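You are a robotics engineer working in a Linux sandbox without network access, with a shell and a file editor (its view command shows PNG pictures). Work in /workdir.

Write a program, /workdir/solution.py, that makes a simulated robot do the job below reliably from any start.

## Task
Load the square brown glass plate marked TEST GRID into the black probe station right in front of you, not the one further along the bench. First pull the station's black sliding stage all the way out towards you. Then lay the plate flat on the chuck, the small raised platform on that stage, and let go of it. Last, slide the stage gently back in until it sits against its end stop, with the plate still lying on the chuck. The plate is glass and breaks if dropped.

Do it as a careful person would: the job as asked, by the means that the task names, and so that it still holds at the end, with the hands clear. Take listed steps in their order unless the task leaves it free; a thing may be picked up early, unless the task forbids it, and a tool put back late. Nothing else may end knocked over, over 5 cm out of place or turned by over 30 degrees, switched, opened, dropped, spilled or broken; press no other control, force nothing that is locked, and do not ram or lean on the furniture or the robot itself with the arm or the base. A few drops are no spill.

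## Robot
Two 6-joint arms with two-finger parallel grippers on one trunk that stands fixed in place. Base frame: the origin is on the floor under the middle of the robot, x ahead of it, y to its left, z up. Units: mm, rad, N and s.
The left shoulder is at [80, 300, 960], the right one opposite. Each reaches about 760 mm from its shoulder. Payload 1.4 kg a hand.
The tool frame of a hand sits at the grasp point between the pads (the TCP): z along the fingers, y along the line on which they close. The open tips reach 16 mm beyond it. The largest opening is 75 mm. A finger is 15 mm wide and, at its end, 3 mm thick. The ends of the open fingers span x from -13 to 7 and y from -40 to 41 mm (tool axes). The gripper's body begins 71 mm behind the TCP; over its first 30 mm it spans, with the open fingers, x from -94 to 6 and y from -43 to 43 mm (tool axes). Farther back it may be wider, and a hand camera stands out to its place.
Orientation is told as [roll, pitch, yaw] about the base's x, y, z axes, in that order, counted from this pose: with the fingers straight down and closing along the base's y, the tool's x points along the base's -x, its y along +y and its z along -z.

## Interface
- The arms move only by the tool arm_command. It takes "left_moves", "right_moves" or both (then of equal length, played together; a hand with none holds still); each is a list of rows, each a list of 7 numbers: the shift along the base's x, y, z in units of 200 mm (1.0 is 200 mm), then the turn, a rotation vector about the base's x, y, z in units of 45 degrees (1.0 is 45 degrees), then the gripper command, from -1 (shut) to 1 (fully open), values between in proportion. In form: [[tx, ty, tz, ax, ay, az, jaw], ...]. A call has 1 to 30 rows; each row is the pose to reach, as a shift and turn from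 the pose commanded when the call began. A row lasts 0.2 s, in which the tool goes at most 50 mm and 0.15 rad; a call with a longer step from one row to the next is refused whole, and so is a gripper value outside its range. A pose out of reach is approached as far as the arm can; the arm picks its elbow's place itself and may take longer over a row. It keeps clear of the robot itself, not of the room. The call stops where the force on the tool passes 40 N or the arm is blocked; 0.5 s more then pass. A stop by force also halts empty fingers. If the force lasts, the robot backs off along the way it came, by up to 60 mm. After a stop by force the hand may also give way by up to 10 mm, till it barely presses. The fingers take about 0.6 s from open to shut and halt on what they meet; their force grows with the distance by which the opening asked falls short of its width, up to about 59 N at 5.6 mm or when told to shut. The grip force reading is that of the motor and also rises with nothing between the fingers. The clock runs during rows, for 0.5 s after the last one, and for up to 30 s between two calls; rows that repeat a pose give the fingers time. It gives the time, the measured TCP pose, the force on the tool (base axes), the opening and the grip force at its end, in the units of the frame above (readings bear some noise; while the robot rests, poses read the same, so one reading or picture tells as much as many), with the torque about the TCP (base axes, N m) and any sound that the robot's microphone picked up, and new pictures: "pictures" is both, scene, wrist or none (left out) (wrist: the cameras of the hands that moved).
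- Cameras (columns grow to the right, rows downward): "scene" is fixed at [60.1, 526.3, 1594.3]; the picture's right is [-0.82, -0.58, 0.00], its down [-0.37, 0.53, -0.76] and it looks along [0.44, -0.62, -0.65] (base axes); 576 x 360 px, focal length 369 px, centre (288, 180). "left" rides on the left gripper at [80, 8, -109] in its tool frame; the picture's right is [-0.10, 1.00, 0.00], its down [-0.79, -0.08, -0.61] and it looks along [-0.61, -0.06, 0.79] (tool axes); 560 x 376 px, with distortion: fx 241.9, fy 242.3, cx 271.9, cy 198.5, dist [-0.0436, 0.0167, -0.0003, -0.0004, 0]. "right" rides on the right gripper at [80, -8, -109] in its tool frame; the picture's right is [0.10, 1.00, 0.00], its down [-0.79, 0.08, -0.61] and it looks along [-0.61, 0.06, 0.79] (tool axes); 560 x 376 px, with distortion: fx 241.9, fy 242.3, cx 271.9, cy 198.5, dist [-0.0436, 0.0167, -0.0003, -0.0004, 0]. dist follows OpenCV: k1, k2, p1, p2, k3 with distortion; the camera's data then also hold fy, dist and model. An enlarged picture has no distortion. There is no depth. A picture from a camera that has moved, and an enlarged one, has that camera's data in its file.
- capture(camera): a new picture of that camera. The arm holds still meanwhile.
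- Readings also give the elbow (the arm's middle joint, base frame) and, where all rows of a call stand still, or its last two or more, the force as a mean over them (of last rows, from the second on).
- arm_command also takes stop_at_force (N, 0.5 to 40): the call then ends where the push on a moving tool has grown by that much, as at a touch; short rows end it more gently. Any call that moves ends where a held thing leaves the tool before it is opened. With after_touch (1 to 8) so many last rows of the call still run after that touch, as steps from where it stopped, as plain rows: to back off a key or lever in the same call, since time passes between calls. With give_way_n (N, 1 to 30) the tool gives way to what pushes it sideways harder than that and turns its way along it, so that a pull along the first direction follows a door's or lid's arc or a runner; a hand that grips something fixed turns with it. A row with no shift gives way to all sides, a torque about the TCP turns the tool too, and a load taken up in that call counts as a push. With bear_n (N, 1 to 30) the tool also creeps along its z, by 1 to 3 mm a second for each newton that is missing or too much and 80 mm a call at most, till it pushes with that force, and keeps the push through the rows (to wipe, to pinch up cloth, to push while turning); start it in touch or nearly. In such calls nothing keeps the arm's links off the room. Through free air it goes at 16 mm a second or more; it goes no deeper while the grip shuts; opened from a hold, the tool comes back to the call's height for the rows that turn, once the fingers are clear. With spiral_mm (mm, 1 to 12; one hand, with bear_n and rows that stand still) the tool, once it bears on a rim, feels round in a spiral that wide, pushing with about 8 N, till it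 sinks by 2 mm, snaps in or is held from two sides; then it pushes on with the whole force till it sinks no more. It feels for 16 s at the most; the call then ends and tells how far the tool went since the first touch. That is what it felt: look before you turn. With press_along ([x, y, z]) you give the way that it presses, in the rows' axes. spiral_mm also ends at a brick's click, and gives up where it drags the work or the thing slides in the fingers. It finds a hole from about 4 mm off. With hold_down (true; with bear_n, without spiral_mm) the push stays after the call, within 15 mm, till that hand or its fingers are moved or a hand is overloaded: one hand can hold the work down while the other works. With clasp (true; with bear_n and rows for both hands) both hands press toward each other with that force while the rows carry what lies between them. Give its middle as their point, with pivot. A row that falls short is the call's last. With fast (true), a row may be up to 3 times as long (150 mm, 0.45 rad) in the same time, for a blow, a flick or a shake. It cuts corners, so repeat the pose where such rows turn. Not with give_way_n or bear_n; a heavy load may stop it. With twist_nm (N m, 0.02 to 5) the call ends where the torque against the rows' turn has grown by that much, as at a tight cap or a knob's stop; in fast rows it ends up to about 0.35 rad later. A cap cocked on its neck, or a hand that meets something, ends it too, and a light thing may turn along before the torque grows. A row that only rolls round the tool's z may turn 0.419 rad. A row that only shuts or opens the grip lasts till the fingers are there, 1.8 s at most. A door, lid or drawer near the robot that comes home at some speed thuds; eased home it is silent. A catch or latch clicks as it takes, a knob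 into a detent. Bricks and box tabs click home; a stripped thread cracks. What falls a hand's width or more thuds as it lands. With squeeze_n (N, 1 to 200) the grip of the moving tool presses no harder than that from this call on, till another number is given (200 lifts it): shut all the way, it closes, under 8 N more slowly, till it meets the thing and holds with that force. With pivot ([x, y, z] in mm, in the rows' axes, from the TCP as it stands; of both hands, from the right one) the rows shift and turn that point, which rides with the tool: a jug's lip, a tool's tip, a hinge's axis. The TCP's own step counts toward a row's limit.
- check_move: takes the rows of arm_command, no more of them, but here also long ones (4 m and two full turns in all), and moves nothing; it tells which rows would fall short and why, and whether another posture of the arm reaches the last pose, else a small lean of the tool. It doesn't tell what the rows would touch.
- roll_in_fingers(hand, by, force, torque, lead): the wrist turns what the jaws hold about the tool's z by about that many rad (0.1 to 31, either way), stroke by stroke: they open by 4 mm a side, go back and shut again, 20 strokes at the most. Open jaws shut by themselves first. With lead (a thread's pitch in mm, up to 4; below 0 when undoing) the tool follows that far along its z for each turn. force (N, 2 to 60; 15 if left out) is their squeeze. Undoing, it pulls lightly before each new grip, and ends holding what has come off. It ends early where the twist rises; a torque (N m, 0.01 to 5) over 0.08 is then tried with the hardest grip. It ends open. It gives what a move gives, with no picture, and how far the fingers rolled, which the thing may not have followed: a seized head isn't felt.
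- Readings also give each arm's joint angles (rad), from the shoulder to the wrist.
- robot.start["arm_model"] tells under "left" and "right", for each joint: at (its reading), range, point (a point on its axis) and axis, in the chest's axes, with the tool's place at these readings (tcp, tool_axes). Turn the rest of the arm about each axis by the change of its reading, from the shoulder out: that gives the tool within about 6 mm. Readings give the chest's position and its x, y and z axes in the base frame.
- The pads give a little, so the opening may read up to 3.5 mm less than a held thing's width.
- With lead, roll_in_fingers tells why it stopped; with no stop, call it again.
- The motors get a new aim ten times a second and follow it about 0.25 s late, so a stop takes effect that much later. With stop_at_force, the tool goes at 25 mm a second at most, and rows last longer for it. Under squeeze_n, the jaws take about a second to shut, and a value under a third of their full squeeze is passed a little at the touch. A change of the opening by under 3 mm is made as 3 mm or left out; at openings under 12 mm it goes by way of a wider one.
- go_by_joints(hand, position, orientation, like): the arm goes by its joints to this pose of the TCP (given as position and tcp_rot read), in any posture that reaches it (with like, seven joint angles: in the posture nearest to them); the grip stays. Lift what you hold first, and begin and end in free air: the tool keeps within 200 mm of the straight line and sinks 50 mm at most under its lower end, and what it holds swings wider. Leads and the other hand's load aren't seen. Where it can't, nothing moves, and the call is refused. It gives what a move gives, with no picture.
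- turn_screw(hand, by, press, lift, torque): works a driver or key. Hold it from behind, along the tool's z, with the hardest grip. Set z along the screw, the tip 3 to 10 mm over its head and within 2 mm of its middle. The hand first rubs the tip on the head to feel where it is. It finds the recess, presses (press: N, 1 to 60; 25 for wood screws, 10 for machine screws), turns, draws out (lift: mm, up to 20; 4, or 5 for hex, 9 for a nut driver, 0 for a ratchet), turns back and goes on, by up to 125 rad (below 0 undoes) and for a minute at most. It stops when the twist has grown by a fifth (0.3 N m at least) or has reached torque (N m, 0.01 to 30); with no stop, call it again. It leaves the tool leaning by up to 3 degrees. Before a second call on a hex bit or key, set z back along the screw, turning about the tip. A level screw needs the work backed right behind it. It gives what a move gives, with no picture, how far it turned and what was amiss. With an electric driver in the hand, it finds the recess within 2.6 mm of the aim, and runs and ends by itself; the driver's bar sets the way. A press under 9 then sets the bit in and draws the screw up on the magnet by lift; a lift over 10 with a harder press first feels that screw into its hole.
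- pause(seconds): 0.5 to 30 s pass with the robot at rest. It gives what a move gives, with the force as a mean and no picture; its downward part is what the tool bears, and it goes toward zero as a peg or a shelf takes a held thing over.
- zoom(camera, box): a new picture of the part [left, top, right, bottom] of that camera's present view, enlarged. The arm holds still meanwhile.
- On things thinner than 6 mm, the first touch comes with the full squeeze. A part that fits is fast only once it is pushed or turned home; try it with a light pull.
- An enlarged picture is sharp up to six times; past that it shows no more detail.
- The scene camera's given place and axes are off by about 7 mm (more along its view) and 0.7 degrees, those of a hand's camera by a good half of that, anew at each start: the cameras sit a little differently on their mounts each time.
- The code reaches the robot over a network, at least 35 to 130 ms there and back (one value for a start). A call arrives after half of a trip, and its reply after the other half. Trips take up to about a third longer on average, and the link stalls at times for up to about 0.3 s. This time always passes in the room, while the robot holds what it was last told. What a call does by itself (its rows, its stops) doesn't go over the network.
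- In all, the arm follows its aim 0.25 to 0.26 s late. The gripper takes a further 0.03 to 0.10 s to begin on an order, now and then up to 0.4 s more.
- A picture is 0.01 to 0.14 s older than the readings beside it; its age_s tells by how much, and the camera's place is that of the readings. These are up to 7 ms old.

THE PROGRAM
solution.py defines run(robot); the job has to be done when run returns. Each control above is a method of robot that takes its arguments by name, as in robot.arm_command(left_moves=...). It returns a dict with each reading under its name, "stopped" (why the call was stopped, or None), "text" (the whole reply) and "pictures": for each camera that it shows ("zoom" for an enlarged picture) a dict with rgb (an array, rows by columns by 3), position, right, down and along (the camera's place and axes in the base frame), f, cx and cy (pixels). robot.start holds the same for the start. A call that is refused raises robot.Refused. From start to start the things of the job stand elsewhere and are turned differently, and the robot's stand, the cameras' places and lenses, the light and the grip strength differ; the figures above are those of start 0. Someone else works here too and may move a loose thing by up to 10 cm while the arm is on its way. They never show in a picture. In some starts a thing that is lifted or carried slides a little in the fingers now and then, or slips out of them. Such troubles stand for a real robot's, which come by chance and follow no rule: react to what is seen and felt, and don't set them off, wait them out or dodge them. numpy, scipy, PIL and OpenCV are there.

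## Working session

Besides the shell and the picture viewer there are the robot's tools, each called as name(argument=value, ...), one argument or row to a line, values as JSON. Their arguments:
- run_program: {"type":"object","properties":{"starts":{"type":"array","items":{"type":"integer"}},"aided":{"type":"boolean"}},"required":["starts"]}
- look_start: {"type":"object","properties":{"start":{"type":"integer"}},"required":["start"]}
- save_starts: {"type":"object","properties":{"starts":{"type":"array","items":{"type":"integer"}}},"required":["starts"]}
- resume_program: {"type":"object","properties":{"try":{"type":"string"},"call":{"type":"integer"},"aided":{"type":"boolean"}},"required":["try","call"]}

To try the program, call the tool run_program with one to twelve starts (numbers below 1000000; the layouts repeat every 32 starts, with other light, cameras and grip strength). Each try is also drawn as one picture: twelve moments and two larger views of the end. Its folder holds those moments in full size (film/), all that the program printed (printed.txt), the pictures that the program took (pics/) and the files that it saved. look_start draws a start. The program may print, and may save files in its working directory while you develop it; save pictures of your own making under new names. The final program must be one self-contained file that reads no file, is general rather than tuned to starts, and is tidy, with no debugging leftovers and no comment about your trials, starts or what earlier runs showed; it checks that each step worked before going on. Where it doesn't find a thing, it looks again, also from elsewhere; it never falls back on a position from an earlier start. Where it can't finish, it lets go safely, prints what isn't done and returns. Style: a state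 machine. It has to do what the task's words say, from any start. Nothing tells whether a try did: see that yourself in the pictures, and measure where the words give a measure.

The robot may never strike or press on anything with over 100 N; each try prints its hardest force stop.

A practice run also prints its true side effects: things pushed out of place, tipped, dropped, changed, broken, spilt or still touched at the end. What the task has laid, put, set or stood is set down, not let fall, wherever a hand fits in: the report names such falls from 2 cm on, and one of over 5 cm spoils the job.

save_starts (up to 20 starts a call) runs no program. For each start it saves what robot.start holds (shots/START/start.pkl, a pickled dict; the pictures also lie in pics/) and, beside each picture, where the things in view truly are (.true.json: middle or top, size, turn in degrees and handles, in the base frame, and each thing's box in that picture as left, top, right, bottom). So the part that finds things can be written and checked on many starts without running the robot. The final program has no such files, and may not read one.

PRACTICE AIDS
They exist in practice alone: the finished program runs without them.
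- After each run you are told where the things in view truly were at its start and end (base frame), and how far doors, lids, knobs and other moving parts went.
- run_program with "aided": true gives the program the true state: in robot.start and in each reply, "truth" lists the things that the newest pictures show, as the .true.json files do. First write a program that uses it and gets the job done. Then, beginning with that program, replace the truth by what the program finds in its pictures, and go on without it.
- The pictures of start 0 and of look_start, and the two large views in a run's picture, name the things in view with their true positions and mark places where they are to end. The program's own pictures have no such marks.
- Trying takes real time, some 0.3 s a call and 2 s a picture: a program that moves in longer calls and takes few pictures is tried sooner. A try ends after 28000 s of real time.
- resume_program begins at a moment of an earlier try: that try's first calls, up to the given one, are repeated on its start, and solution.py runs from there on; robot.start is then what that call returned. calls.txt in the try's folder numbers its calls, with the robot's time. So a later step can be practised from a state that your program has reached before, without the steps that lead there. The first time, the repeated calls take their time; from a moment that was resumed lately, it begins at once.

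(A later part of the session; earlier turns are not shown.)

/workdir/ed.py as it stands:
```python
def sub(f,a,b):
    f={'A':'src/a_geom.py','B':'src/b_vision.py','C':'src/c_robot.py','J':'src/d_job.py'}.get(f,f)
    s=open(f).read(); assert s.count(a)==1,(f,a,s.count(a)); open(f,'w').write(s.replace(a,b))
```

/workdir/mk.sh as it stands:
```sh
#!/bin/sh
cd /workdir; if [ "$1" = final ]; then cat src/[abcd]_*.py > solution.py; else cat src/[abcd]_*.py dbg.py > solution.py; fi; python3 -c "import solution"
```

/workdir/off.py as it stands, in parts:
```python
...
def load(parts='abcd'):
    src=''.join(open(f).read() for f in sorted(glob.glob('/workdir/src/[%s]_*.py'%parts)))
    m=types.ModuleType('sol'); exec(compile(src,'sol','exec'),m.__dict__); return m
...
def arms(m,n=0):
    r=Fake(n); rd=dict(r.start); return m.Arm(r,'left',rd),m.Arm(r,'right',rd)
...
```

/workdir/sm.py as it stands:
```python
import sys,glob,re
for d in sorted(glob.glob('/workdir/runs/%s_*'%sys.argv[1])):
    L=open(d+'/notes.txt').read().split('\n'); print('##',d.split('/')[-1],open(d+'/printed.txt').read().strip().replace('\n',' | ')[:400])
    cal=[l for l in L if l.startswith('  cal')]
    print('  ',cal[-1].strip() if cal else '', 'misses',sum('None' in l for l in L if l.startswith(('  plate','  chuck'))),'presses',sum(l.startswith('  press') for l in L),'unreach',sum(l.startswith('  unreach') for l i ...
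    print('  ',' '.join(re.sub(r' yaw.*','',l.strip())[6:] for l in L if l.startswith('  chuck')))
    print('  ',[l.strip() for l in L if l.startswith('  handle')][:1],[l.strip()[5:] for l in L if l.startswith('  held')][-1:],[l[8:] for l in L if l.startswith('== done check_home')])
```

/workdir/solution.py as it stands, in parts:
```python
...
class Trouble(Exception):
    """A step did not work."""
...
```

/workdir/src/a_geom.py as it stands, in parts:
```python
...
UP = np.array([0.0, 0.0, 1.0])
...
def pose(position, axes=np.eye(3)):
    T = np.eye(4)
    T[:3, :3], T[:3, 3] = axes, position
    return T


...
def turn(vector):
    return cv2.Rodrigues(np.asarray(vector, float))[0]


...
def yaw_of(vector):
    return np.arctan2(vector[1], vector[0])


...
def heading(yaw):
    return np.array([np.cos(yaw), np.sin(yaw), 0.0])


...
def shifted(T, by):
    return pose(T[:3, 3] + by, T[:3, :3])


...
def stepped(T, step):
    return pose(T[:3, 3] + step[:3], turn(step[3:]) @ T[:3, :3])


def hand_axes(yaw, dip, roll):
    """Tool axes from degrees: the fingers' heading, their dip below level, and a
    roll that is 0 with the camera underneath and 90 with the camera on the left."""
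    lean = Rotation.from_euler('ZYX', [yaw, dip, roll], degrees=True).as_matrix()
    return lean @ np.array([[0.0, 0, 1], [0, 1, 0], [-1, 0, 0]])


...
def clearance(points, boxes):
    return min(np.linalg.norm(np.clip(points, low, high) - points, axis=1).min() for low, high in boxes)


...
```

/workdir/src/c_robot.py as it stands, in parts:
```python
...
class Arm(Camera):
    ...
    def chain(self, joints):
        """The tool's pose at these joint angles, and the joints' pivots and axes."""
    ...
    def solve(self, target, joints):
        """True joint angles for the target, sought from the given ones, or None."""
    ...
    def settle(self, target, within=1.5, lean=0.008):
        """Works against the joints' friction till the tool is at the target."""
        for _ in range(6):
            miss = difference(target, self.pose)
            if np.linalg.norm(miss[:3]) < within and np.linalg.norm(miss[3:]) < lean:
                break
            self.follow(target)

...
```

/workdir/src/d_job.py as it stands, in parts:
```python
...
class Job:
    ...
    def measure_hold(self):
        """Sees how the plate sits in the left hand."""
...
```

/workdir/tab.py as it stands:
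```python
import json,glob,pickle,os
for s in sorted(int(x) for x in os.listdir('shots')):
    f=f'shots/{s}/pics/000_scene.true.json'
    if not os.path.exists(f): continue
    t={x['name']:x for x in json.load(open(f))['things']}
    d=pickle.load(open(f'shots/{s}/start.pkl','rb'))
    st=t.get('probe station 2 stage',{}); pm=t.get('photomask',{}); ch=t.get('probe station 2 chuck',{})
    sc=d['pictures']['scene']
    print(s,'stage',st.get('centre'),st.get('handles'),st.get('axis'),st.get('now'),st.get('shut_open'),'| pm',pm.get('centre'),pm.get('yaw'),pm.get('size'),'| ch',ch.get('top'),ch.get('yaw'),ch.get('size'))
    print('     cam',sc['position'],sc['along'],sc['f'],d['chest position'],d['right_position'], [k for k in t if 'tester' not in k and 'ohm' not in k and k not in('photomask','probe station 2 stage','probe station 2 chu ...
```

```bash
cd /workdir; cat off.py; ./mk.sh; cat > t31.py <<'EOF'
from off import *
import pickle,re
m=load(); L,R=arms(m)
np.set_printoptions(precision=1,suppress=True,linewidth=200)
j0=np.array([1.312, 1.145, 1.356, -0.935, 2.538, -1.541])
for y,yaw,z,dip,text in pickle.load(open('runs/022_start20/probe.pkl','rb')):
    s=re.findall(r'short by ([\d.]+) mm',text)
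    x=280+float(s[0]) if s else 280
    j=L.solve(m.pose([x,y,z],m.hand_axes(yaw,dip,90)),j0)
    P=L.chain(j)[1]
    print(y,yaw,z,dip,x,bool(s),'j4',P[3],'j5',P[4],'j6',P[5],j.round(2))
EOF
python3 t31.py
```

```text
import pickle, numpy as np, types, glob
ns={}
def load(parts='abcd'):
    src=''.join(open(f).read() for f in sorted(glob.glob('/workdir/src/[%s]_*.py'%parts)))
    m=types.ModuleType('sol'); exec(compile(src,'sol','exec'),m.__dict__); return m
class Fake:
    def __init__(s,n=0): s.start=pickle.load(open(f'/workdir/shots/{n}/start.pkl','rb'))
def arms(m,n=0):
    r=Fake(n); rd=dict(r.start); return m.Arm(r,'left',rd),m.Arm(r,'right',rd)
np.set_printoptions(precision=2,suppress=True,linewidth=200)
def asview(m,d):
    v=m.View.__new__(m.View)
    class Src:
        errors=None; name=d['name']
        def camera_pose(s,view,e): return d['pose']
    v.source=Src(); v.rgb=d['rgb']; v.gray=d['rgb'].astype(np.float32).mean(2); v.focal=d['focal']; v.centre=d['centre']; v.radial=d['radial']
    return v
def logviews(m,run): return [asview(m,d) for d in pickle.load(open(f'/workdir/runs/{run}/log.pkl','rb'))['views']]
import json, cv2
def picview(m,f):
    j=json.load(open(f[:-4]+'.json')); j['rgb']=cv2.imread(f)[...,::-1].copy()
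    class Src:
        errors=None; name=f
        def joints(s): return None
        def camera_pose(s,view,e): return view.given
    return m.View(j,Src())
-260 -5 903 0 292.0 True j4 [ 114.7 -215.7  903. ] j5 [ 122.6 -289.3  942.5] j6 [ 157.7 -292.4  903.1] [ 1.5  1.4  0.7 -0.6  3.  -1.6]
-260 -20 903 0 379.0 True j4 [ 188.3 -173.   903.1] j5 [ 207.7 -244.4  942.5] j6 [ 240.9 -256.5  903.1] [ 1.3  1.3  1.1 -0.8  2.5 -1.6]
-260 -35 903 0 371.0 True j4 [ 188.4 -129.8  903.1] j5 [ 209.6 -200.6  942.5] j6 [ 238.6 -220.9  903.1] [ 1.3  1.1  1.4 -1.   2.2 -1.6]
-260 -50 903 0 355.0 True j4 [190.9 -90.8 903.1] j5 [ 214.5 -160.9  942.5] j6 [ 237.2 -188.   903.1] [ 1.2  1.   1.6 -1.1  1.9 -1.6]
-220 -5 903 0 378.0 True j4 [ 189.2 -177.9  903. ] j5 [ 208.6 -249.3  942.5] j6 [ 243.7 -252.4  903.1] [ 1.3  1.3  1.  -0.8  2.8 -1.6]
-220 -20 903 0 381.0 True j4 [ 188.6 -133.5  903.1] j5 [ 209.7 -204.4  942.5] j6 [ 242.9 -216.5  903.1] [ 1.3  1.1  1.4 -0.9  2.5 -1.6]
-220 -35 903 0 373.0 True j4 [188.4 -90.4 903.1] j5 [ 211.6 -160.6  942.5] j6 [ 240.6 -180.9  903.1] [ 1.2  1.   1.6 -1.1  2.2 -1.6]
-220 -50 903 0 358.0 True j4 [191.5 -51.6 903.1] j5 [ 217.5 -120.9  942.5] j6 [ 240.2 -148.   903.1] [ 1.2  0.9  1.8 -1.2  1.9 -1.6]
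-180 -5 903 0 379.0 True j4 [ 188.7 -138.3  903. ] j5 [ 209.6 -209.3  942.5] j6 [ 244.7 -212.4  903.1] [ 1.3  1.2  1.3 -0.9  2.8 -1.6]
-180 -20 903 0 383.0 True j4 [188.7 -94.1 903.1] j5 [ 211.7 -164.4  942.5] j6 [ 244.9 -176.5  903.1] [ 1.3  1.   1.6 -1.1  2.5 -1.6]
-180 -35 903 0 376.0 True j4 [189.  -51.2 903.1] j5 [ 214.6 -120.6  942.5] j6 [ 243.6 -140.9  903.1] [ 1.2  0.9  1.9 -1.2  2.2 -1.6]
-180 -50 903 0 360.0 True j4 [190.9 -12.7 903.1] j5 [219.5 -80.9 942.5] j6 [ 242.2 -107.9  903.1] [ 1.2  0.9  2.  -1.3  1.9 -1.6]
-140 -5 903 0 381.0 True j4 [188.8 -98.9 903. ] j5 [ 211.6 -169.3  942.5] j6 [ 246.7 -172.4  903.1] [ 1.3  1.1  1.6 -1.1  2.7 -1.6]
-140 -20 903 0 385.0 True j4 [188.5 -54.9 903. ] j5 [ 213.8 -124.4  942.5] j6 [ 246.9 -136.5  903.1] [ 1.2  1.   1.8 -1.2  2.4 -1.6]
-140 -35 903 0 379.0 True j4 [189.3 -12.3 903.1] j5 [217.6 -80.6 942.5] j6 [ 246.6 -100.9  903.1] [ 1.2  0.9  2.  -1.3  2.1 -1.6]
-140 -50 903 0 365.0 True j4 [192.3  25.7 903.1] j5 [224.5 -40.9 942.5] j6 [247.2 -68.  903.1] [ 1.1  0.8  2.2 -1.4  1.8 -1.6]
-220 -20 885 0 398.0 True j4 [ 203.5 -134.2  885.1] j5 [ 226.7 -204.4  924.5] j6 [ 259.9 -216.5  885.1] [ 1.2  1.2  1.3 -1.   2.5 -1.6]
-220 -20 895 0 390.0 True j4 [ 196.5 -133.9  895.1] j5 [ 218.7 -204.4  934.5] j6 [ 251.9 -216.5  895.1] [ 1.3  1.2  1.3 -0.9  2.5 -1.6]
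-220 -20 910 0 362.0 True j4 [ 172.1 -132.8  910.1] j5 [ 190.7 -204.4  949.5] j6 [ 223.9 -216.5  910.1] [ 1.3  1.1  1.4 -1.   2.5 -1.6]
-220 -20 915 0 280 False j4 [ 101.6 -130.8  915. ] j5 [ 108.8 -204.4  954.5] j6 [ 141.9 -216.5  915.1] [ 1.5  1.1  1.5 -1.   2.7 -1.6]
-220 -20 920 0 280 False j4 [ 101.6 -130.8  920. ] j5 [ 108.8 -204.4  959.5] j6 [ 141.9 -216.5  920.1] [ 1.5  1.1  1.5 -1.   2.7 -1.6]
-220 -20 930 0 280 False j4 [ 101.6 -130.8  930. ] j5 [ 108.8 -204.4  969.5] j6 [ 141.9 -216.5  930.1] [ 1.5  1.   1.5 -1.   2.7 -1.6]
-220 -20 945 0 280 False j4 [ 101.6 -130.8  945. ] j5 [ 108.8 -204.4  984.5] j6 [ 141.9 -216.5  945.1] [ 1.5  1.   1.5 -0.9  2.7 -1.6]
-220 -20 903 -3 396.0 True j4 [ 202.  -134.4  888.1] j5 [ 223.9 -201.3  933.7] j6 [ 258.1 -216.6  896.2] [ 1.2  1.2  1.3 -1.   2.5 -1.6]
-220 -20 903 2 289.0 True j4 [ 109.4 -131.2  914.6] j5 [ 118.2 -207.5  948.2] j6 [ 151.  -216.5  907.6] [ 1.5  1.1  1.5 -0.9  2.7 -1.5]
-220 -20 903 4 280 False j4 [ 102.  -131.9  926.5] j5 [ 109.7 -210.8  953.6] j6 [ 142.2 -216.6  912.2] [ 1.5  1.   1.5 -0.8  2.7 -1.4]
-220 -20 903 6 280 False j4 [ 102.5 -133.2  937.9] j5 [ 110.5 -214.   958.8] j6 [ 142.6 -216.8  916.7] [ 1.5  1.   1.5 -0.7  2.7 -1.4]
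```

```bash
cd /workdir; cat > e6.py <<'EOF'
from ed import sub
sub('A', '''ROW_TIME = 0.2
''', '''MOUNTING_PLATE = ([-160, -400, 0], [160, 400, 860])
WRIST_CLEARANCE = 56.0
ROW_TIME = 0.2
''')
sub('A', '''def difference(A, B):''', '''def dipped(T, by):
    """A tool pose with the fingers pointing lower by this angle."""
    return pose(T[:3, 3], turn(by * heading(yaw_of(T[:3, 2]) + np.pi / 2)) @ T[:3, :3])


def difference(A, B):''')
sub('C', '''    def room(self, joints):''', '''    def solve_clear(self, target, joints):
        """Like solve, with the hand dipped where the wrist would meet the robot's mounting plate."""
        for dip in np.arange(0, 0.2, 0.006):
            joints = self.solve(dipped(target, dip), joints)
            if joints is None:
                break
            wrist = self.chain(joints - self.errors[6:])[1][3]
            if clearance(wrist[None], [MOUNTING_PLATE]) > WRIST_CLEARANCE:
                break
        return joints

    def room(self, joints):''')
sub('C', 'joints = self.solve(stepped(here, way * row / rows), joints)', 'joints = self.solve_clear(stepped(here, way * row / rows), joints)')
sub('J', 'left.settle(shifted(left.pose, 20 * UP), within=6, lean=0.03)', 'left.settle(shifted(left.pose, 35 * UP), within=8, lean=0.03)')
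EOF
python3 e6.py; ./mk.sh; python3 tab.py 2>/dev/null | cut -c1-150 | head -36
```

```text
0 stage [759.0, 40.0, 1009.0] [[660.0, 50.0, 1002.0]] [-1.0, 0.0, 0.0] 0.0 [0.0, 190.0] | pm [523.0, -277.0, 901.0] 50.0 [127.0, 127.0, 2.0] | ch [760
     cam [  60.1  526.3 1594.3] [ 0.44   -0.6239 -0.6459] 368.6 [-0.0, 0.0, 960.0] [397.8, -297.2, 884.4] ['lab stool']
1 stage [809.0, 40.0, 1009.0] [[710.0, 50.0, 1002.0]] [-1.0, 0.0, 0.0] 0.0 [0.0, 190.0] | pm [621.0, -271.0, 901.0] -92.0 [127.0, 127.0, 2.0] | ch [81
     cam [ 316.6  527.7 1750.2] [ 0.2362 -0.5455 -0.8041] 383.8 [-0.1, 0.1, 959.9] [397.4, -300.7, 884.3] ['probe station 2 vacuum switch']
2 stage [809.0, 90.0, 1009.0] [[710.0, 100.0, 1002.0]] [-1.0, 0.0, 0.0] 0.0 [0.0, 190.0] | pm [565.0, -248.0, 901.0] 146.0 [127.0, 127.0, 2.0] | ch [8
     cam [ 527.9  592.7 1749.4] [ 0.0327 -0.7102 -0.7033] 494.5 [0.1, 0.1, 959.9] [396.5, -300.0, 884.3] ['probe station 2 vacuum switch']
3 stage [759.0, 40.0, 1009.0] [[660.0, 50.0, 1002.0]] [-1.0, 0.0, 0.0] 0.0 [0.0, 190.0] | pm [553.0, -347.0, 901.0] -76.0 [127.0, 127.0, 2.0] | ch [76
     cam [  50.1 -585.7 1665. ] [ 0.5013  0.5736 -0.6478] 402.3 [-0.1, -0.2, 959.9] [398.4, -297.5, 884.6] ['probe station 2 vacuum switch', 'lab stoo
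4 stage [809.0, 40.0, 1009.0] [[710.0, 50.0, 1002.0]] [-1.0, 0.0, 0.0] 0.0 [0.0, 190.0] | pm [625.0, -313.0, 901.0] 57.0 [127.0, 127.0, 2.0] | ch [810
     cam [ 312.3  596.2 1689.1] [ 0.2828 -0.7364 -0.6146] 494.5 [-0.1, 0.0, 959.9] [396.5, -297.4, 884.2] ['probe station 2 vacuum switch', 'lab stool
5 stage [809.0, -10.0, 1009.0] [[710.0, 0.0, 1002.0]] [-1.0, 0.0, 0.0] 0.0 [0.0, 190.0] | pm [558.0, -222.0, 901.0] 173.0 [127.0, 127.0, 2.0] | ch [81
     cam [   3.4  898.  1696.6] [ 0.4045 -0.7364 -0.5424] 494.5 [-0.0, 0.2, 959.9] [397.8, -300.6, 884.3] ['lab stool']
6 stage [809.0, 40.0, 1009.0] [[710.0, 50.0, 1002.0]] [-1.0, 0.0, 0.0] 0.0 [0.0, 190.0] | pm [558.0, -126.0, 901.0] 75.0 [127.0, 127.0, 2.0] | ch [810
     cam [ 130.8  544.  1620.8] [ 0.4186 -0.6071 -0.6754] 362.5 [0.0, 0.1, 960.1] [397.9, -299.6, 884.2] ['probe station 2 vacuum switch', 'lab stool'
7 stage [809.0, 40.0, 1009.0] [[710.0, 50.0, 1002.0]] [-1.0, 0.0, 0.0] 0.0 [0.0, 190.0] | pm [640.0, -337.0, 901.0] -74.0 [127.0, 127.0, 2.0] | ch [81
     cam [ -81.   810.9 1739.6] [ 0.4878 -0.6532 -0.5792] 494.5 [0.1, -0.2, 959.9] [396.2, -299.4, 884.4] []
8 stage [809.0, 40.0, 1009.0] [[710.0, 50.0, 1002.0]] [-1.0, 0.0, 0.0] 0.0 [0.0, 190.0] | pm [555.0, -326.0, 901.0] 6.0 [127.0, 127.0, 2.0] | ch [810.
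     cam [ 123.4 -598.7 1664.5] [ 0.4418  0.6029 -0.6644] 378.3 [-0.1, -0.1, 960.1] [397.1, -299.0, 884.5] ['probe station 2 vacuum switch']
9 stage [759.0, 90.0, 1009.0] [[660.0, 100.0, 1002.0]] [-1.0, 0.0, 0.0] 0.0 [0.0, 190.0] | pm [568.0, -263.0, 901.0] -28.0 [127.0, 127.0, 2.0] | ch [7
     cam [ 186.   500.6 1714.8] [ 0.3249 -0.535  -0.7799] 397.3 [-0.1, 0.0, 959.9] [398.1, -299.6, 885.5] ['probe station 2 vacuum switch', 'computer 
10 stage [809.0, -10.0, 1009.0] [[710.0, 0.0, 1002.0]] [-1.0, 0.0, 0.0] 0.0 [0.0, 190.0] | pm [600.0, -398.0, 901.0] -89.0 [127.0, 127.0, 2.0] | ch [8
     cam [  -9.4 -602.6 1608.6] [ 0.6135  0.5346 -0.5812] 410.5 [0.0, 0.0, 959.9] [395.5, -298.4, 885.5] ['probe station 2 vacuum switch', 'lab stool'
12 stage [759.0, 40.0, 1009.0] [[660.0, 50.0, 1002.0]] [-1.0, 0.0, 0.0] 0.0 [0.0, 190.0] | pm [528.0, -283.0, 901.0] 21.0 [127.0, 127.0, 2.0] | ch [76
     cam [ 265.5  578.3 1684.5] [ 0.2394 -0.6167 -0.7499] 387.1 [-0.0, -0.0, 960.0] [397.0, -296.9, 884.5] ['probe station 2 vacuum switch', 'lab stoo
13 stage [759.0, 40.0, 1009.0] [[660.0, 50.0, 1002.0]] [-1.0, 0.0, 0.0] 0.0 [0.0, 190.0] | pm [582.0, -233.0, 901.0] 180.0 [127.0, 127.0, 2.0] | ch [7
     cam [ 298.5  572.8 1699.6] [ 0.2063 -0.6065 -0.7678] 394.1 [0.1, 0.1, 960.1] [398.3, -297.9, 884.4] ['probe station 2 vacuum switch', 'lab stool'
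14 stage [809.0, 40.0, 1009.0] [[710.0, 50.0, 1002.0]] [-1.0, 0.0, 0.0] 0.0 [0.0, 190.0] | pm [563.0, -319.0, 901.0] 34.0 [127.0, 127.0, 2.0] | ch [81
     cam [ 154.7  600.4 1581.5] [ 0.3789 -0.674  -0.6341] 358.6 [0.0, 0.0, 960.1] [397.3, -300.2, 884.3] ['probe station 2 vacuum switch']
15 stage [759.0, 40.0, 1009.0] [[660.0, 50.0, 1002.0]] [-1.0, 0.0, 0.0] 0.0 [0.0, 190.0] | pm [517.0, -308.0, 901.0] 106.0 [127.0, 127.0, 2.0] | ch [7
     cam [  84.2  506.9 1641.8] [ 0.4001 -0.5948 -0.6972] 375.7 [-0.0, -0.2, 959.9] [396.7, -297.4, 884.8] ['probe station 2 vacuum switch', 'lab stoo
16 stage [759.0, -10.0, 1009.0] [[660.0, 0.0, 1002.0]] [-1.0, 0.0, 0.0] 0.0 [0.0, 190.0] | pm [543.0, -327.0, 901.0] 31.0 [127.0, 127.0, 2.0] | ch [76
     cam [-235.7 -719.8 1834.4] [ 0.6066  0.5089 -0.6108] 494.5 [0.0, -0.2, 960.1] [398.4, -301.6, 884.4] ['probe station 2 vacuum switch', 'lab stool
18 stage [809.0, -10.0, 1009.0] [[710.0, 0.0, 1002.0]] [-1.0, 0.0, 0.0] 0.0 [0.0, 190.0] | pm [624.0, -358.0, 901.0] 89.0 [127.0, 127.0, 2.0] | ch [81
     cam [ 168.  -446.1 1834.6] [ 0.4077  0.3903 -0.8255] 424.2 [0.1, 0.1, 960.0] [396.0, -302.4, 884.3] ['probe station 2 vacuum switch', 'lab stool'
19 stage [759.0, -10.0, 1009.0] [[660.0, 0.0, 1002.0]] [-1.0, 0.0, 0.0] 0.0 [0.0, 190.0] | pm [522.0, -338.0, 901.0] -31.0 [127.0, 127.0, 2.0] | ch [7
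     cam [ 276.8  457.3 1800.9] [ 0.2044 -0.504  -0.8391] 376.1 [-0.0, -0.0, 959.9] [397.3, -302.9, 884.9] ['probe station 2 vacuum switch', 'lab stoo
```

run_program(
  starts=[20,0,16,19],
)

```text
start 20: the program ran to its end; ended at 202 s after 166 calls; force stops 0; side effects: none; picture: runs/023_start20/film.png
truly, at the start (base frame, mm): probe station 2 stage middle [759.0, 90.0, 1009.0], slid to 0.0 (shut 0.0, open 190.0); photomask middle [517.0, -317.0, 901.0], turned -27.0 degrees; probe station 2 chuck top [760.0, 90.0, 1105.0], turned -90.0 degrees; breakdown tester lead middle [511.0, 267.0, 918.0]; ohmmeter lead middle [528.0, 298.0, 981.0]; probe station 2 vacuum switch middle [557.0, 215.0, 977.0], turned to -0.0 degrees (shut 0.0, open 50.0); breakdown tester range knob middle [563.0, 400.0, 947.0], turned to 0.0 degrees (shut 0.0, open 180.0); breakdown tester run button middle [570.0, 448.0, 952.0], slid to -0.0 (shut 0.0, open 4.0); ohmmeter range knob middle [568.0, 400.0, 1047.0], turned to 0.0 degrees (shut 0.0, open 180.0); ohmmeter run button middle [575.0, 448.0, 1052.0], slid to -0.0 (shut 0.0, open 4.0); breakdown tester middle [710.0, 460.0, 950.0], turned -90.0 degrees; probe station 2 ring light switch middle [557.0, -37.0, 977.0], turned to -0.0 degrees (shut 0.0, open 50.0); ohmmeter middle [715.0, 460.0, 1050.0], turned -90.0 degrees
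truly, at the end (base frame, mm): probe station 2 stage middle [759.0, 90.0, 1009.0], slid to 0.0 (shut 0.0, open 190.0); photomask middle [758.0, 87.0, 1106.0], turned -85.0 degrees; probe station 2 chuck top [760.0, 90.0, 1105.0], turned -90.0 degrees; ohmmeter lead middle [528.0, 298.0, 981.0]; probe station 2 vacuum switch middle [557.0, 215.0, 977.0], turned to -0.0 degrees (shut 0.0, open 50.0); breakdown tester lead middle [511.0, 267.0, 918.0]; ohmmeter range knob middle [568.0, 400.0, 1047.0], turned to 0.0 degrees (shut 0.0, open 180.0); computer mouse middle [570.0, -690.0, 919.0], turned -10.0 degrees; probe station 2 ring light switch middle [557.0, -37.0, 977.0], turned to -0.0 degrees (shut 0.0, open 50.0); breakdown tester range knob middle [563.0, 400.0, 947.0], turned to 0.0 degrees (shut 0.0, open 180.0); ohmmeter run button middle [575.0, 448.0, 1052.0], slid to -0.0 (shut 0.0, open 4.0); capacitance meter power switch middle [562.0, -783.0, 944.0], turned to -0.0 degrees (shut 0.0, open 50.0); breakdown tester run button middle [570.0, 448.0, 952.0], slid to -0.0 (shut 0.0, open 4.0); computer monitor middle [770.0, -415.0, 1133.0], turned -90.0 degrees
truly, parts that move: probe station 2 stage slides from 0 (shut) to 190 (open) mm: 0 at the start, 0 to 190 on the way, 0 at the end; probe station 2 vacuum switch turns from 0 (shut) to 50 (open) degrees: -0 at the start, -0 to -0 on the way, -0 at the end; breakdown tester range knob turns from 0 (shut) to 180 (open) degrees: 0 at the start, 0 to 0 on the way, 0 at the end; breakdown tester run button slides from 0 (shut) to 4 (open) mm: -0 at the start, -0 to -0 on the way, -0 at the end; ohmmeter range knob turns from 0 (shut) to 180 (open) degrees: 0 at the start, 0 to 0 on the way, 0 at the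 end; ohmmeter run button slides from 0 (shut) to 4 (open) mm: -0 at the start, -0 to -0 on the way, -0 at the end; probe station 2 ring light switch turns from 0 (shut) to 50 (open) degrees: -0 at the start, -0 to -0 on the way, -0 at the end; probe station 2 probe lift lever turns from 0 (shut) to 36 (open) degrees: 36 at the start, 36 to 36 on the way, 36 at the end
Done.

start 0: the program ran to its end; ended at 201 s after 157 calls; force stops 0; side effects: none; picture: runs/023_start0/film.png
truly, at the start (base frame, mm): probe station 2 stage middle [759.0, 40.0, 1009.0], slid to 0.0 (shut 0.0, open 190.0); photomask middle [523.0, -277.0, 901.0], turned 50.0 degrees; probe station 2 chuck top [760.0, 40.0, 1105.0], turned -90.0 degrees; breakdown tester lead middle [511.0, 217.0, 918.0]; breakdown tester range knob middle [563.0, 350.0, 947.0], turned to 0.0 degrees (shut 0.0, open 180.0); breakdown tester run button middle [570.0, 398.0, 952.0], slid to -0.0 (shut 0.0, open 4.0); ohmmeter range knob middle [568.0, 350.0, 1047.0], turned to 0.0 degrees (shut 0.0, open 180.0); ohmmeter run button middle [575.0, 398.0, 1052.0], slid to -0.0 (shut 0.0, open 4.0); probe station 2 ring light switch middle [557.0, -87.0, 977.0], turned to -0.0 degrees (shut 0.0, open 50.0); ohmmeter power switch middle [567.0, 542.0, 1044.0], turned to -0.0 degrees (shut 0.0, open 50.0); breakdown tester middle [710.0, 410.0, 950.0], turned -90.0 degrees; ohmmeter middle [715.0, 410.0, 1050.0], turned -90.0 degrees; lab stool middle [570.0, -130.0, 333.0], turned -110.0 degrees
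truly, at the end (base frame, mm): probe station 2 stage middle [759.0, 40.0, 1009.0], slid to -0.0 (shut 0.0, open 190.0); photomask middle [758.0, 40.0, 1106.0], turned 5.0 degrees; probe station 2 chuck top [760.0, 40.0, 1105.0], turned -90.0 degrees; ohmmeter lead middle [528.0, 248.0, 981.0]; probe station 2 vacuum switch middle [557.0, 165.0, 977.0], turned to -0.0 degrees (shut 0.0, open 50.0); breakdown tester lead middle [511.0, 217.0, 918.0]; ohmmeter range knob middle [568.0, 350.0, 1047.0], turned to 0.0 degrees (shut 0.0, open 180.0); ohmmeter run button middle [575.0, 398.0, 1052.0], slid to -0.0 (shut 0.0, open 4.0); breakdown tester range knob middle [563.0, 350.0, 947.0], turned to 0.0 degrees (shut 0.0, open 180.0); breakdown tester run button middle [570.0, 398.0, 952.0], slid to -0.0 (shut 0.0, open 4.0); computer mouse middle [570.0, -740.0, 919.0], turned -10.0 degrees; probe station 2 ring light switch middle [557.0, -87.0, 977.0], turned to -0.0 degrees (shut 0.0, open 50.0); computer monitor middle [770.0, -465.0, 1133.0], turned -90.0 degrees; capacitance meter power switch middle [562.0, -833.0, 944.0], turned to -0.0 degrees (shut 0.0, open 50.0); ohmmeter power switch middle [567.0, 542.0, 1044.0], turned to -0.0 degrees (shut 0.0, open 50.0); ohmmeter middle [715.0, 410.0, 1050.0], turned -90.0 degrees
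truly, parts that move: probe station 2 stage slides from 0 (shut) to 190 (open) mm: 0 at the start, 0 to 190 on the way, -0 at the end; breakdown tester range knob turns from 0 (shut) to 180 (open) degrees: 0 at the start, 0 to 0 on the way, 0 at the end; breakdown tester run button slides from 0 (shut) to 4 (open) mm: -0 at the start, -0 to -0 on the way, -0 at the end; ohmmeter range knob turns from 0 (shut) to 180 (open) degrees: 0 at the start, 0 to 0 on the way, 0 at the end; ohmmeter run button slides from 0 (shut) to 4 (open) mm: -0 at the start, -0 to -0 on the way, -0 at the end; probe station 2 ring light switch turns from 0 (shut) to 50 (open) degrees: -0 at the start, -0 to -0 on the way, -0 at the end; ohmmeter power switch turns from 0 (shut) to 50 (open) degrees: -0 at the start, -0 to -0 on the way, -0 at the end; probe station 2 vacuum switch turns from 0 (shut) to 50 (open) degrees: -0 at the start, -0 to -0 on the way, -0 at the end
Done.

start 16: the program ran to its end; ended at 195 s after 148 calls; force stops 0; side effects: none; picture: runs/023_start16/film.png
truly, at the start (base frame, mm): probe station 2 stage middle [759.0, -10.0, 1009.0], slid to 0.0 (shut 0.0, open 190.0); photomask middle [543.0, -327.0, 901.0], turned 31.0 degrees; probe station 2 chuck top [760.0, -10.0, 1105.0], turned -90.0 degrees; breakdown tester lead middle [511.0, 167.0, 918.0]; breakdown tester range knob middle [563.0, 300.0, 947.0], turned to 0.0 degrees (shut 0.0, open 180.0); ohmmeter lead middle [528.0, 198.0, 981.0]; ohmmeter range knob middle [568.0, 300.0, 1047.0], turned to 0.0 degrees (shut 0.0, open 180.0); probe station 2 vacuum switch middle [557.0, 115.0, 977.0], turned to -0.0 degrees (shut 0.0, open 50.0); breakdown tester power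 switch middle [562.0, 492.0, 944.0], turned to -0.0 degrees (shut 0.0, open 50.0); breakdown tester middle [710.0, 360.0, 950.0], turned -90.0 degrees; ohmmeter middle [715.0, 360.0, 1050.0], turned -90.0 degrees; lab stool middle [570.0, -180.0, 333.0], turned -110.0 degrees
truly, at the end (base frame, mm): probe station 2 stage middle [759.0, -10.0, 1009.0], slid to -0.0 (shut 0.0, open 190.0); photomask middle [760.0, -10.0, 1106.0], turned 5.0 degrees; probe station 2 chuck top [760.0, -10.0, 1105.0], turned -90.0 degrees; ohmmeter lead middle [528.0, 198.0, 981.0]; ohmmeter range knob middle [568.0, 300.0, 1047.0], turned to 0.0 degrees (shut 0.0, open 180.0); breakdown tester lead middle [511.0, 167.0, 918.0]; probe station 2 vacuum switch middle [557.0, 115.0, 977.0], turned to -0.0 degrees (shut 0.0, open 50.0); breakdown tester range knob middle [563.0, 300.0, 947.0], turned to 0.0 degrees (shut 0.0, open 180.0); computer mouse middle [570.0, -790.0, 919.0], turned -10.0 degrees; computer monitor middle [770.0, -515.0, 1133.0], turned -90.0 degrees; ohmmeter middle [715.0, 360.0, 1050.0], turned -90.0 degrees; probe station 2 ring light switch middle [557.0, -137.0, 977.0], turned to -0.0 degrees (shut 0.0, open 50.0); breakdown tester middle [710.0, 360.0, 950.0], turned -90.0 degrees; capacitance meter power switch middle [562.0, -883.0, 944.0], turned to -0.0 degrees (shut 0.0, open 50.0)
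truly, parts that move: probe station 2 stage slides from 0 (shut) to 190 (open) mm: 0 at the start, 0 to 190 on the way, -0 at the end; breakdown tester range knob turns from 0 (shut) to 180 (open) degrees: 0 at the start, 0 to 0 on the way, 0 at the end; ohmmeter range knob turns from 0 (shut) to 180 (open) degrees: 0 at the start, 0 to 0 on the way, 0 at the end; probe station 2 vacuum switch turns from 0 (shut) to 50 (open) degrees: -0 at the start, -0 to -0 on the way, -0 at the end; breakdown tester power switch turns from 0 (shut) to 50 (open) degrees: -0 at the start, -0 to -0 on the way, -0 at the end; probe station 2 ring light switch turns from 0 (shut) to 50 (open) degrees: -0 at the start, -0 to -0 on the way, -0 at the end; breakdown tester run button slides from 0 (shut) to 4 (open) mm: -0 at the start, -0 to -0 on the way, -0 at the end; ohmmeter run button slides from 0 (shut) to 4 (open) mm: -0 at the start, -0 to -0 on the way, -0 at the end
Done.

start 19: the program ran to its end; ended at 224 s after 172 calls; force stops 0; side effects: none; picture: runs/023_start19/film.png
truly, at the start (base frame, mm): probe station 2 stage middle [759.0, -10.0, 1009.0], slid to 0.0 (shut 0.0, open 190.0); photomask middle [522.0, -338.0, 901.0], turned -31.0 degrees; probe station 2 chuck top [760.0, -10.0, 1105.0], turned -90.0 degrees; breakdown tester lead middle [511.0, 167.0, 918.0]; breakdown tester range knob middle [563.0, 300.0, 947.0], turned to 0.0 degrees (shut 0.0, open 180.0); ohmmeter lead middle [528.0, 198.0, 981.0]; breakdown tester run button middle [570.0, 348.0, 952.0], slid to -0.0 (shut 0.0, open 4.0); ohmmeter range knob middle [568.0, 300.0, 1047.0], turned to 0.0 degrees (shut 0.0, open 180.0); ohmmeter run button middle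 [575.0, 348.0, 1052.0], slid to -0.0 (shut 0.0, open 4.0); probe station 2 ring light switch middle [557.0, -137.0, 977.0], turned to -0.0 degrees (shut 0.0, open 50.0); breakdown tester power switch middle [562.0, 492.0, 944.0], turned to -0.0 degrees (shut 0.0, open 50.0); probe station 2 vacuum switch middle [557.0, 115.0, 977.0], turned to -0.0 degrees (shut 0.0, open 50.0); breakdown tester middle [710.0, 360.0, 950.0], turned -90.0 degrees; ohmmeter middle [715.0, 360.0, 1050.0], turned -90.0 degrees; lab stool middle [570.0, -180.0, 333.0], turned -110.0 degrees
truly, at the end (base frame, mm): probe station 2 stage middle [759.0, -10.0, 1009.0], slid to 0.0 (shut 0.0, open 190.0); photomask middle [759.0, -11.0, 1106.0], turned -85.0 degrees; probe station 2 chuck top [760.0, -10.0, 1105.0], turned -90.0 degrees; ohmmeter lead middle [528.0, 198.0, 981.0]; ohmmeter range knob middle [568.0, 300.0, 1047.0], turned to 0.0 degrees (shut 0.0, open 180.0); breakdown tester lead middle [511.0, 167.0, 918.0]; probe station 2 vacuum switch middle [557.0, 115.0, 977.0], turned to -0.0 degrees (shut 0.0, open 50.0); ohmmeter run button middle [575.0, 348.0, 1052.0], slid to -0.0 (shut 0.0, open 4.0); breakdown tester range knob middle [563.0, 300.0, 947.0], turned to 0.0 degrees (shut 0.0, open 180.0); breakdown tester run button middle [570.0, 348.0, 952.0], slid to -0.0 (shut 0.0, open 4.0); computer mouse middle [570.0, -790.0, 919.0], turned -10.0 degrees; ohmmeter middle [715.0, 360.0, 1050.0], turned -90.0 degrees; computer monitor middle [770.0, -515.0, 1133.0], turned -90.0 degrees; probe station 2 ring light switch middle [557.0, -137.0, 977.0], turned to -0.0 degrees (shut 0.0, open 50.0); breakdown tester middle [710.0, 360.0, 950.0], turned -90.0 degrees
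truly, parts that move: probe station 2 stage slides from 0 (shut) to 190 (open) mm: 0 at the start, 0 to 190 on the way, 0 at the end; breakdown tester range knob turns from 0 (shut) to 180 (open) degrees: 0 at the start, 0 to 0 on the way, 0 at the end; breakdown tester run button slides from 0 (shut) to 4 (open) mm: -0 at the start, -0 to -0 on the way, -0 at the end; ohmmeter range knob turns from 0 (shut) to 180 (open) degrees: 0 at the start, 0 to 0 on the way, 0 at the end; ohmmeter run button slides from 0 (shut) to 4 (open) mm: -0 at the start, -0 to -0 on the way, -0 at the end; probe station 2 ring light switch turns from 0 (shut) to 50 (open) degrees: -0 at the start, -0 to -0 on the way, -0 at the end; breakdown tester power switch turns from 0 (shut) to 50 (open) degrees: -0 at the start, -0 to -0 on the way, -0 at the end; probe station 2 vacuum switch turns from 0 (shut) to 50 (open) degrees: -0 at the start, -0 to -0 on the way, -0 at the end
slide_plate: the plate is no longer where it was
Done.
```

```bash
cd /workdir; python3 sm.py 023 | cut -c1-220; sed -n '/== done find_edge/,$p' runs/023_start20/notes.txt | tail -95 | cut -c1-150 | head -60
```

```text
## 023_start0 Done.
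   cal 19 [0, 0, 0, 0, 0, 0, 0, 0, 0, 0] misses 0 presses 1 unreach 0
   left v12 [ 758.1   37.4 1104.1] left v13 [ 570.4   39.2 1104.8] right v29 [ 570.4   35.3 1108.6]
   ['handle [ 655.    50.9 1003.7] dip 31'] ['[ 4.4  3.3 79.3] normal [-0.2  0.4]'] ['check_home t201 out -2.5 [-0.   0.7  1.3]']
## 023_start16 Done.
   cal 22 [0, 0, 0, 0, 0, 0, 0, 0, 0] misses 6 presses 1 unreach 0
   left v17 [ 752.7   -4.4 1102.2] left v18 [ 565.    -5.1 1104.4] right v33 [ 562.3   -9.6 1106.9]
   ['handle [ 649.5    8.7 1001.8] dip 31'] ['[ 2.5  1.9 77.2] normal [-0.7  0.9]'] ['check_home t195 out -2.1 [1.9 0.5 1.7]']
## 023_start19 slide_plate: the plate is no longer where it was | Done.
   cal 40 [0, 0, 0, 0, 0, 0, 0, 0, 0, 0] misses 1 presses 2 unreach 0
   left v12 [ 762.3    4.3 1099. ] left v13 [ 573.3    0.3 1101.4] right v33 [ 570.7   -4.3 1104.4]
   ['handle [659.   16.6 998.6] dip 31'] ['[ 6.5  0.8 77.3] normal [0.1 0.7]'] ['check_home t224 out -1.2 [ 1.3 -1.2  1.4]']
## 023_start20 Done.
   cal 62 [0, 0, 0, 0, 0, 0, 0, 0, 0] misses 6 presses 1 unreach 0
   left v18 [ 769.6  103.4 1101.1] left v19 [ 579.6  100.2 1101.1] right v37 [ 583.    94.8 1106.3]
   ['handle [ 666.4  115.6 1000.7] dip 31'] ['[ 8.5  3.  83.7] normal [0.2 0.2]'] ['check_home t202 out -0.7 [-0.7 -1.5  0.8]']
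    . r 22 t107 [ 371.4 -340.2 1040. ] lag [-1.3  0.2  0.1] [ 0.4 -0.6 -0.2] F [ 3.  -2.2  1.5] gap 75.0 0.0 
  plate right v33 [ 499.5 -260.9  899.5] yaw -61.0 tilt [0.1 0.2] 
    . l 10 t110 [ 332.4 -126.2 1021.3] lag [-2.5 -3.8 -1.2] [-0.   0.1 -0.8] F [-1.7  8.  -1.1] gap 45.0 0.0 
  plate left v34 [ 497.6 -264.2  897.8] yaw -60.9 tilt [ 0.2 -0.2] 
    . l 8 t112 [ 370.7 -231.3  903.8] lag [ 5.   1.8 -6.1] [0.2 0.3 0.2] F [-2.1 10.7  3.8] gap 45.0 0.1 
    . l 1 t113 [ 381.9 -229.2  897.7] lag [ 3.5  0.2 -6. ] [ 0.5  0.3 -0. ] F [-0.4  0.6  0.2] gap 45.0 0.1 
    . l 1 t113 [ 381.9 -230.5  897.8] lag [ 2.  -0.1 -6.1] [ 0.7  0.4 -0.1] F [-3.6 10.9  4.2] gap 45.0 0.1 
    . l 1 t114 [ 381.2 -230.7  897.2] lag [ 1.3 -0.2 -5.5] [ 0.5  0.3 -0.2] F [-0.5  3.5  2. ] gap 45.0 0.1 
    . l 1 t115 [ 381.  -231.1  897.6] lag [ 0.7  0.  -5.3] [ 0.2  0.1 -0.2] F [-0.4  1.6  0. ] gap 45.0 0.0 
    . l 1 t116 [ 380.2 -232.3  898.2] lag [ 1.   1.5 -5.8] [0.6 0.4 0.1] F [ 0.5 -5.3 -1.3] gap 45.0 0.1 
    . l 1 t116 [ 381.  -230.5  894.8] lag [ 0.5  1.2 -2.8] [0.2 0.1 0.3] F [ 0.8 -2.6 -0.5] gap 45.0 0.1 
  plate right v35 [ 499.4 -260.7  899.5] yaw -61.0 tilt [0.1 0.3] 
    . l 4 t118 [ 418.9 -240.3  900. ] lag [ 3.  -0.6 -8. ] [0.9 0.2 0.2] F [-4.1 10.1  3.7] gap 45.0 0.0 
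    . l 1 t119 [ 423.  -243.3  894.8] lag [ 3.7 -0.4 -4. ] [-0.1 -0.2  0.1] F [-4.5 11.1  5.2] gap 45.0 0.1 
    . l 1 t120 [ 424.8 -244.1  900. ] lag [ 2.7  0.5 -5.3] [ 0.1 -0.2 -0.2] F [-2.1  7.6  2.8] gap 45.0 0.0 
    . l 1 t120 [ 424.7 -244.1  900.4] lag [ 1.7  1.4 -7. ] [ 0.3 -0.  -0.3] F [-1.2  4.7  2.1] gap 45.0 0.1 
    . l 1 t121 [ 423.7 -243.   896.9] lag [ 1.7  1.2 -5.2] [ 0.4  0.3 -0.2] F [ 2.2 -6.6 -1.6] gap 45.0 0.0 
    . l 1 t122 [ 423.5 -242.9  896.1] lag [ 2.   0.9 -2.6] [ 0.4  0.5 -0.1] F [-0.1  0.1  0.5] gap 45.0 0.0 
    . l 1 t123 [ 423.7 -242.7  893. ] lag [2.  0.5 3.2] [-0.3  0.   0. ] F [-0.3  0.3 -0.5] gap 45.0 0.1 
    . l 3 t124 [ 424.5 -243.6  900.4] lag [ 1.2  1.3 -4.3] [ 0.6  0.8 -0.1] F [ 0.9 -0.8  0.9] gap 1.6 56.7 
  plate right v36 [ 500.1 -261.2  900.2] yaw -60.8 tilt [-0.3  0.7] 
    . r 17 t128 [ 331.6 -519.6 1080.5] lag [-1.5 -0.4 -0.6] [-0.5 -0.3  0.3] F [ 3.5 -3.3  3.4] gap 75.0 0.1 
== done take_plate t128 out 190.0 [0. 0. 2.]
    . l 3 t129 [ 423.7 -241.8  914.1] lag [ 1.9 -0.3 17.3] [-2.  -0.2 -0.1] F [ 1.6 -7.1 -5. ] gap 1.6 55.8 
    . l 2 t130 [ 424.5 -242.6  932. ] lag [ 1.9 -1.2 20.8] [-2.7 -1.1 -0.1] F [ 1.6 -2.7 -3.9] gap 1.6 56.4 
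    . l 31 t138 [ 344.3  146.2 1165.6] lag [-0.7  0.9  5.1] [-0.7 -1.1 -0.3] F [ 1.2 -3.6  1.9] gap 1.6 56.0 
    . r 22 t143 [ 399.5  -51.6 1330. ] lag [0.4 1.5 0. ] [-0.6  0.2  0.2] F [-3.3 -1.9 -6.9] gap 75.0 0.0 
  chuck right v37 [ 583.    94.8 1106.3] yaw 0.6 tilt [0. 0.] 
    . l 10 t146 [ 522.8  143.4 1159.3] lag [ 1.2 -0.3 16.6] [-0.9 -2.9 -0.5] F [-5.5  0.4 -3.2] gap 1.6 56.1 
== done carry_plate t146 out 190.0 [0. 0. 2.]
  plate right v38 [ 592.1   95.9 1159.7] yaw -83.4 tilt [ 3.1 -0.4] 
  held [ 6.8  4.1 83.6] normal [0.3 0.3]
    . l 2 t147 [ 516.7  141.8 1152. ] lag [-1.2  0.7  8.3] [-0.4 -2.3 -0.3] F [ 2.1 -0.5  1.4] gap 1.6 56.0 
    . l 1 t148 [ 515.   142.9 1142.4] lag [-2.   0.6  9.7] [-0.3 -2.4 -0.1] F [ 1.5 -1.1 -0.4] gap 1.6 55.8 
  plate right v39 [ 584.6   96.1 1146.3] yaw -84.0 tilt [0.  0.1] 
  held [ 8.4  3.4 83.5] normal [0.3 0.3]
    . l 2 t149 [ 511.5  142.8 1123.2] lag [-0.2 -0.8  6.9] [-0.1 -2.4  0.2] F [ 2.  -0.2  3.2] gap 1.6 56.3 
    . l 1 t150 [ 513.2  140.9 1118.3] lag [-0.2 -0.3  9.1] [-0.1 -2.6  0.5] F [-1.   1.4  0.7] gap 1.6 56.1 
  plate right v40 [ 583.4   95.8 1121.9] yaw -84.0 tilt [0.2 0.1] 
  held [10.3  3.4 82.9] normal [0.3 0.3]
    . l 1 t151 [ 512.8  139.1 1112.7] lag [-0.5  0.2  7.9] [-0.  -2.3  0.1] F [1.8 1.5 2.3] gap 1.6 56.1 
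    . l 1 t151 [ 513.   139.9 1112.4] lag [-0.9 -0.1  7. ] [-0.  -2.1  0.1] F [ 0.8 -0.9 -0.1] gap 1.6 56.3 
  plate right v41 [ 582.9   93.2 1116.1] yaw -83.8 tilt [-0.3 -0. ] 
  held [ 8.5  3.  83.7] normal [0.2 0.2]
    . l 1 t152 [ 512.3  138.5 1110. ] lag [-0.2  1.3  7.4] [-0.2 -2.1  0.1] F [-2.4  0.6 -0.1] gap 1.6 56.1 
    . l 1 t153 [ 512.8  139.1 1108.7] lag [-0.8  0.7  6.7] [-0.2 -2.1  0.1] F [-0.5  0.   2. ] gap 1.6 55.8 
    . l 1 t154 [ 513.   139.  1105.6] lag [-1.   0.8  7.8] [-0.3 -2.4  0.1] F [-0.1 -0.7  1.8] gap 1.6 56.3 
    . l 1 t155 [ 512.5  139.4 1104.8] lag [-0.5  0.4  6.6] [-0.3 -2.2  0.1] F [ 0.8 -0.5  1.7] gap 1.6 55.6 
    . l 1 t155 [ 513.   139.4 1103.9] lag [-1.   0.4  5.5] [-0.2 -2.   0.1] F [-0.3 -0.2  0.8] gap 1.6 56.0 
    . l 1 t156 [ 512.6  139.3 1103.6] lag [-0.6  0.5  3.8] [-0.1 -1.8  0.1] F [-2.5  1.   1.8] gap 1.6 56.0 
    . l 1 t157 [ 511.9  139.6 1103.2] lag [0.1 0.2 2.2] [ 0.  -1.2  0.1] F [0.2 0.1 2.3] gap 1.6 55.9 
  creep True {'step': 2.0, 'stall': 1.0, 'free': 3.8, 'most': 15.8}
    . l 3 t158 [ 511.9  139.4 1103.8] lag [0.2 0.4 1.6] [ 0.  -1.2  0.1] F [-0.6 -0.7  0.6] gap 11.5 0.1 
    . l 3 t160 [ 511.7  139.3 1106. ] lag [ 0.4  0.5 -0.6] [ 0.2 -0.7  0.1] F [-0.6 -0.4  1.5] gap 37.5 0.1 
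    . l 6 t161 [ 479.5  167.  1107.1] lag [-2.5  1.  -2.4] [ 0.1  0.4 -0.3] F [ 4.4 -1.5 -0.1] gap 37.5 0.0 
    . l 2 t162 [ 427.6  207.8 1109.2] lag [-2.1  3.4 -4.6] [-0.2  0.8 -0.1] F [ 4.1 -1.9  1. ] gap 37.5 0.0 
== done lay_plate t162 out 190.0 [0. 0. 2.]
    . r 1 t163 [ 399.6  -49.3 1328.5] lag [ 0.5 -0.6  1.4] [ 0.2 -0.4 -0.2] F [ 1.9 -0.2  2.6] gap 75.0 0.1 
  plate right v42 [ 582.2   93.3 1107.1] yaw -83.9 tilt [ 0.2 -0.7] 
    . r 22 t168 [ 330.2 -518.6 1078.4] lag [-0.2 -1.3  1.7] [ 0.5  0.1 -0.5] F [-1.2  1.1 -1.2] gap 75.0 0.1 
```

View /workdir/runs/023_start20/film.png

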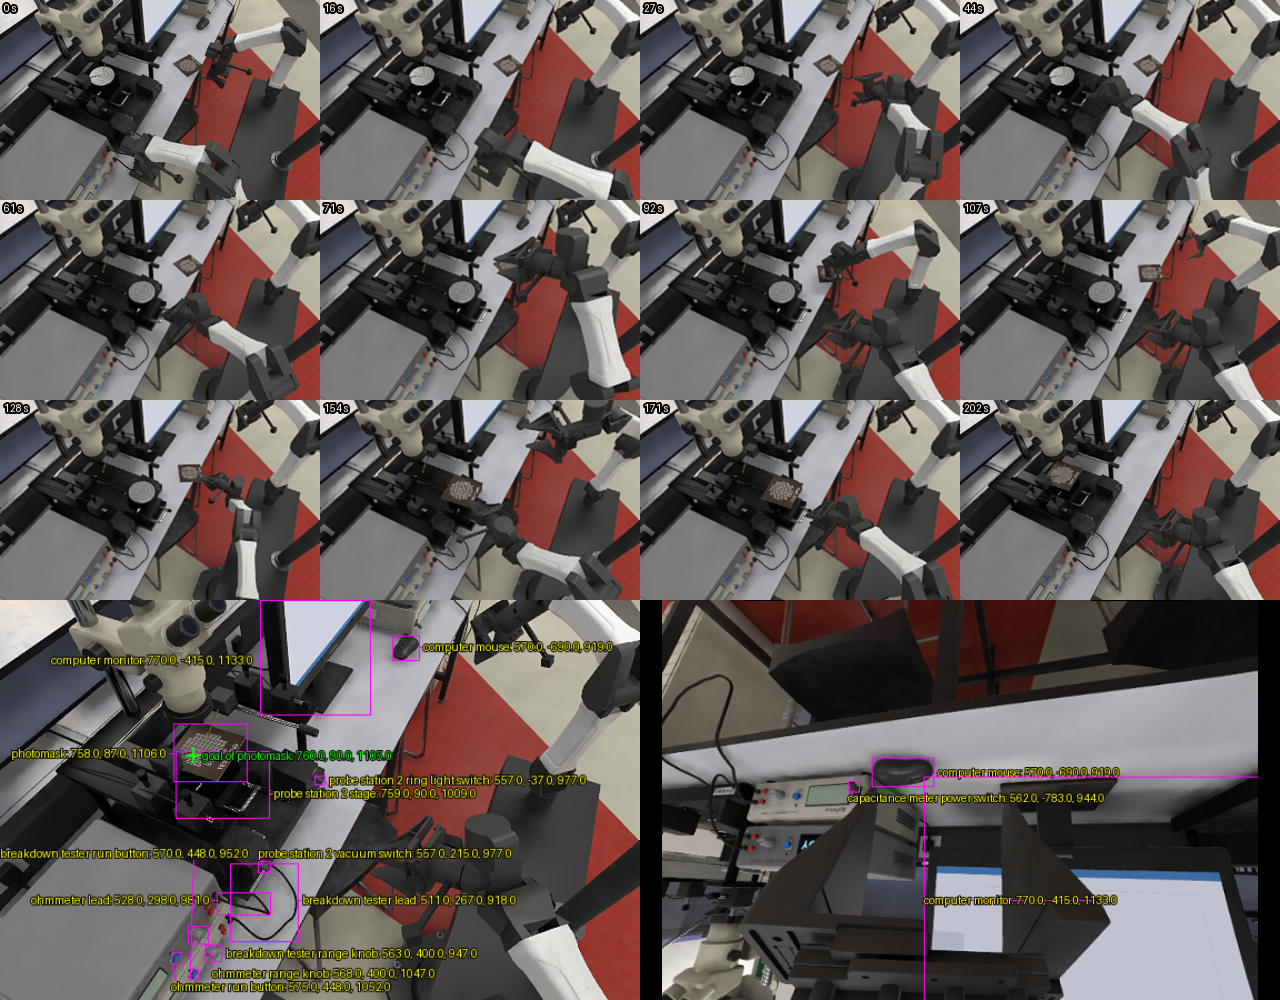

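```bash
cd /workdir; ./mk.sh; cat >> solution.py <<'EOF'

def lay_plate(self):
    self.measure_hold()
    raise Trouble('forced')
Job.lay_plate = lay_plate
EOF
```

```text
(no output)
```

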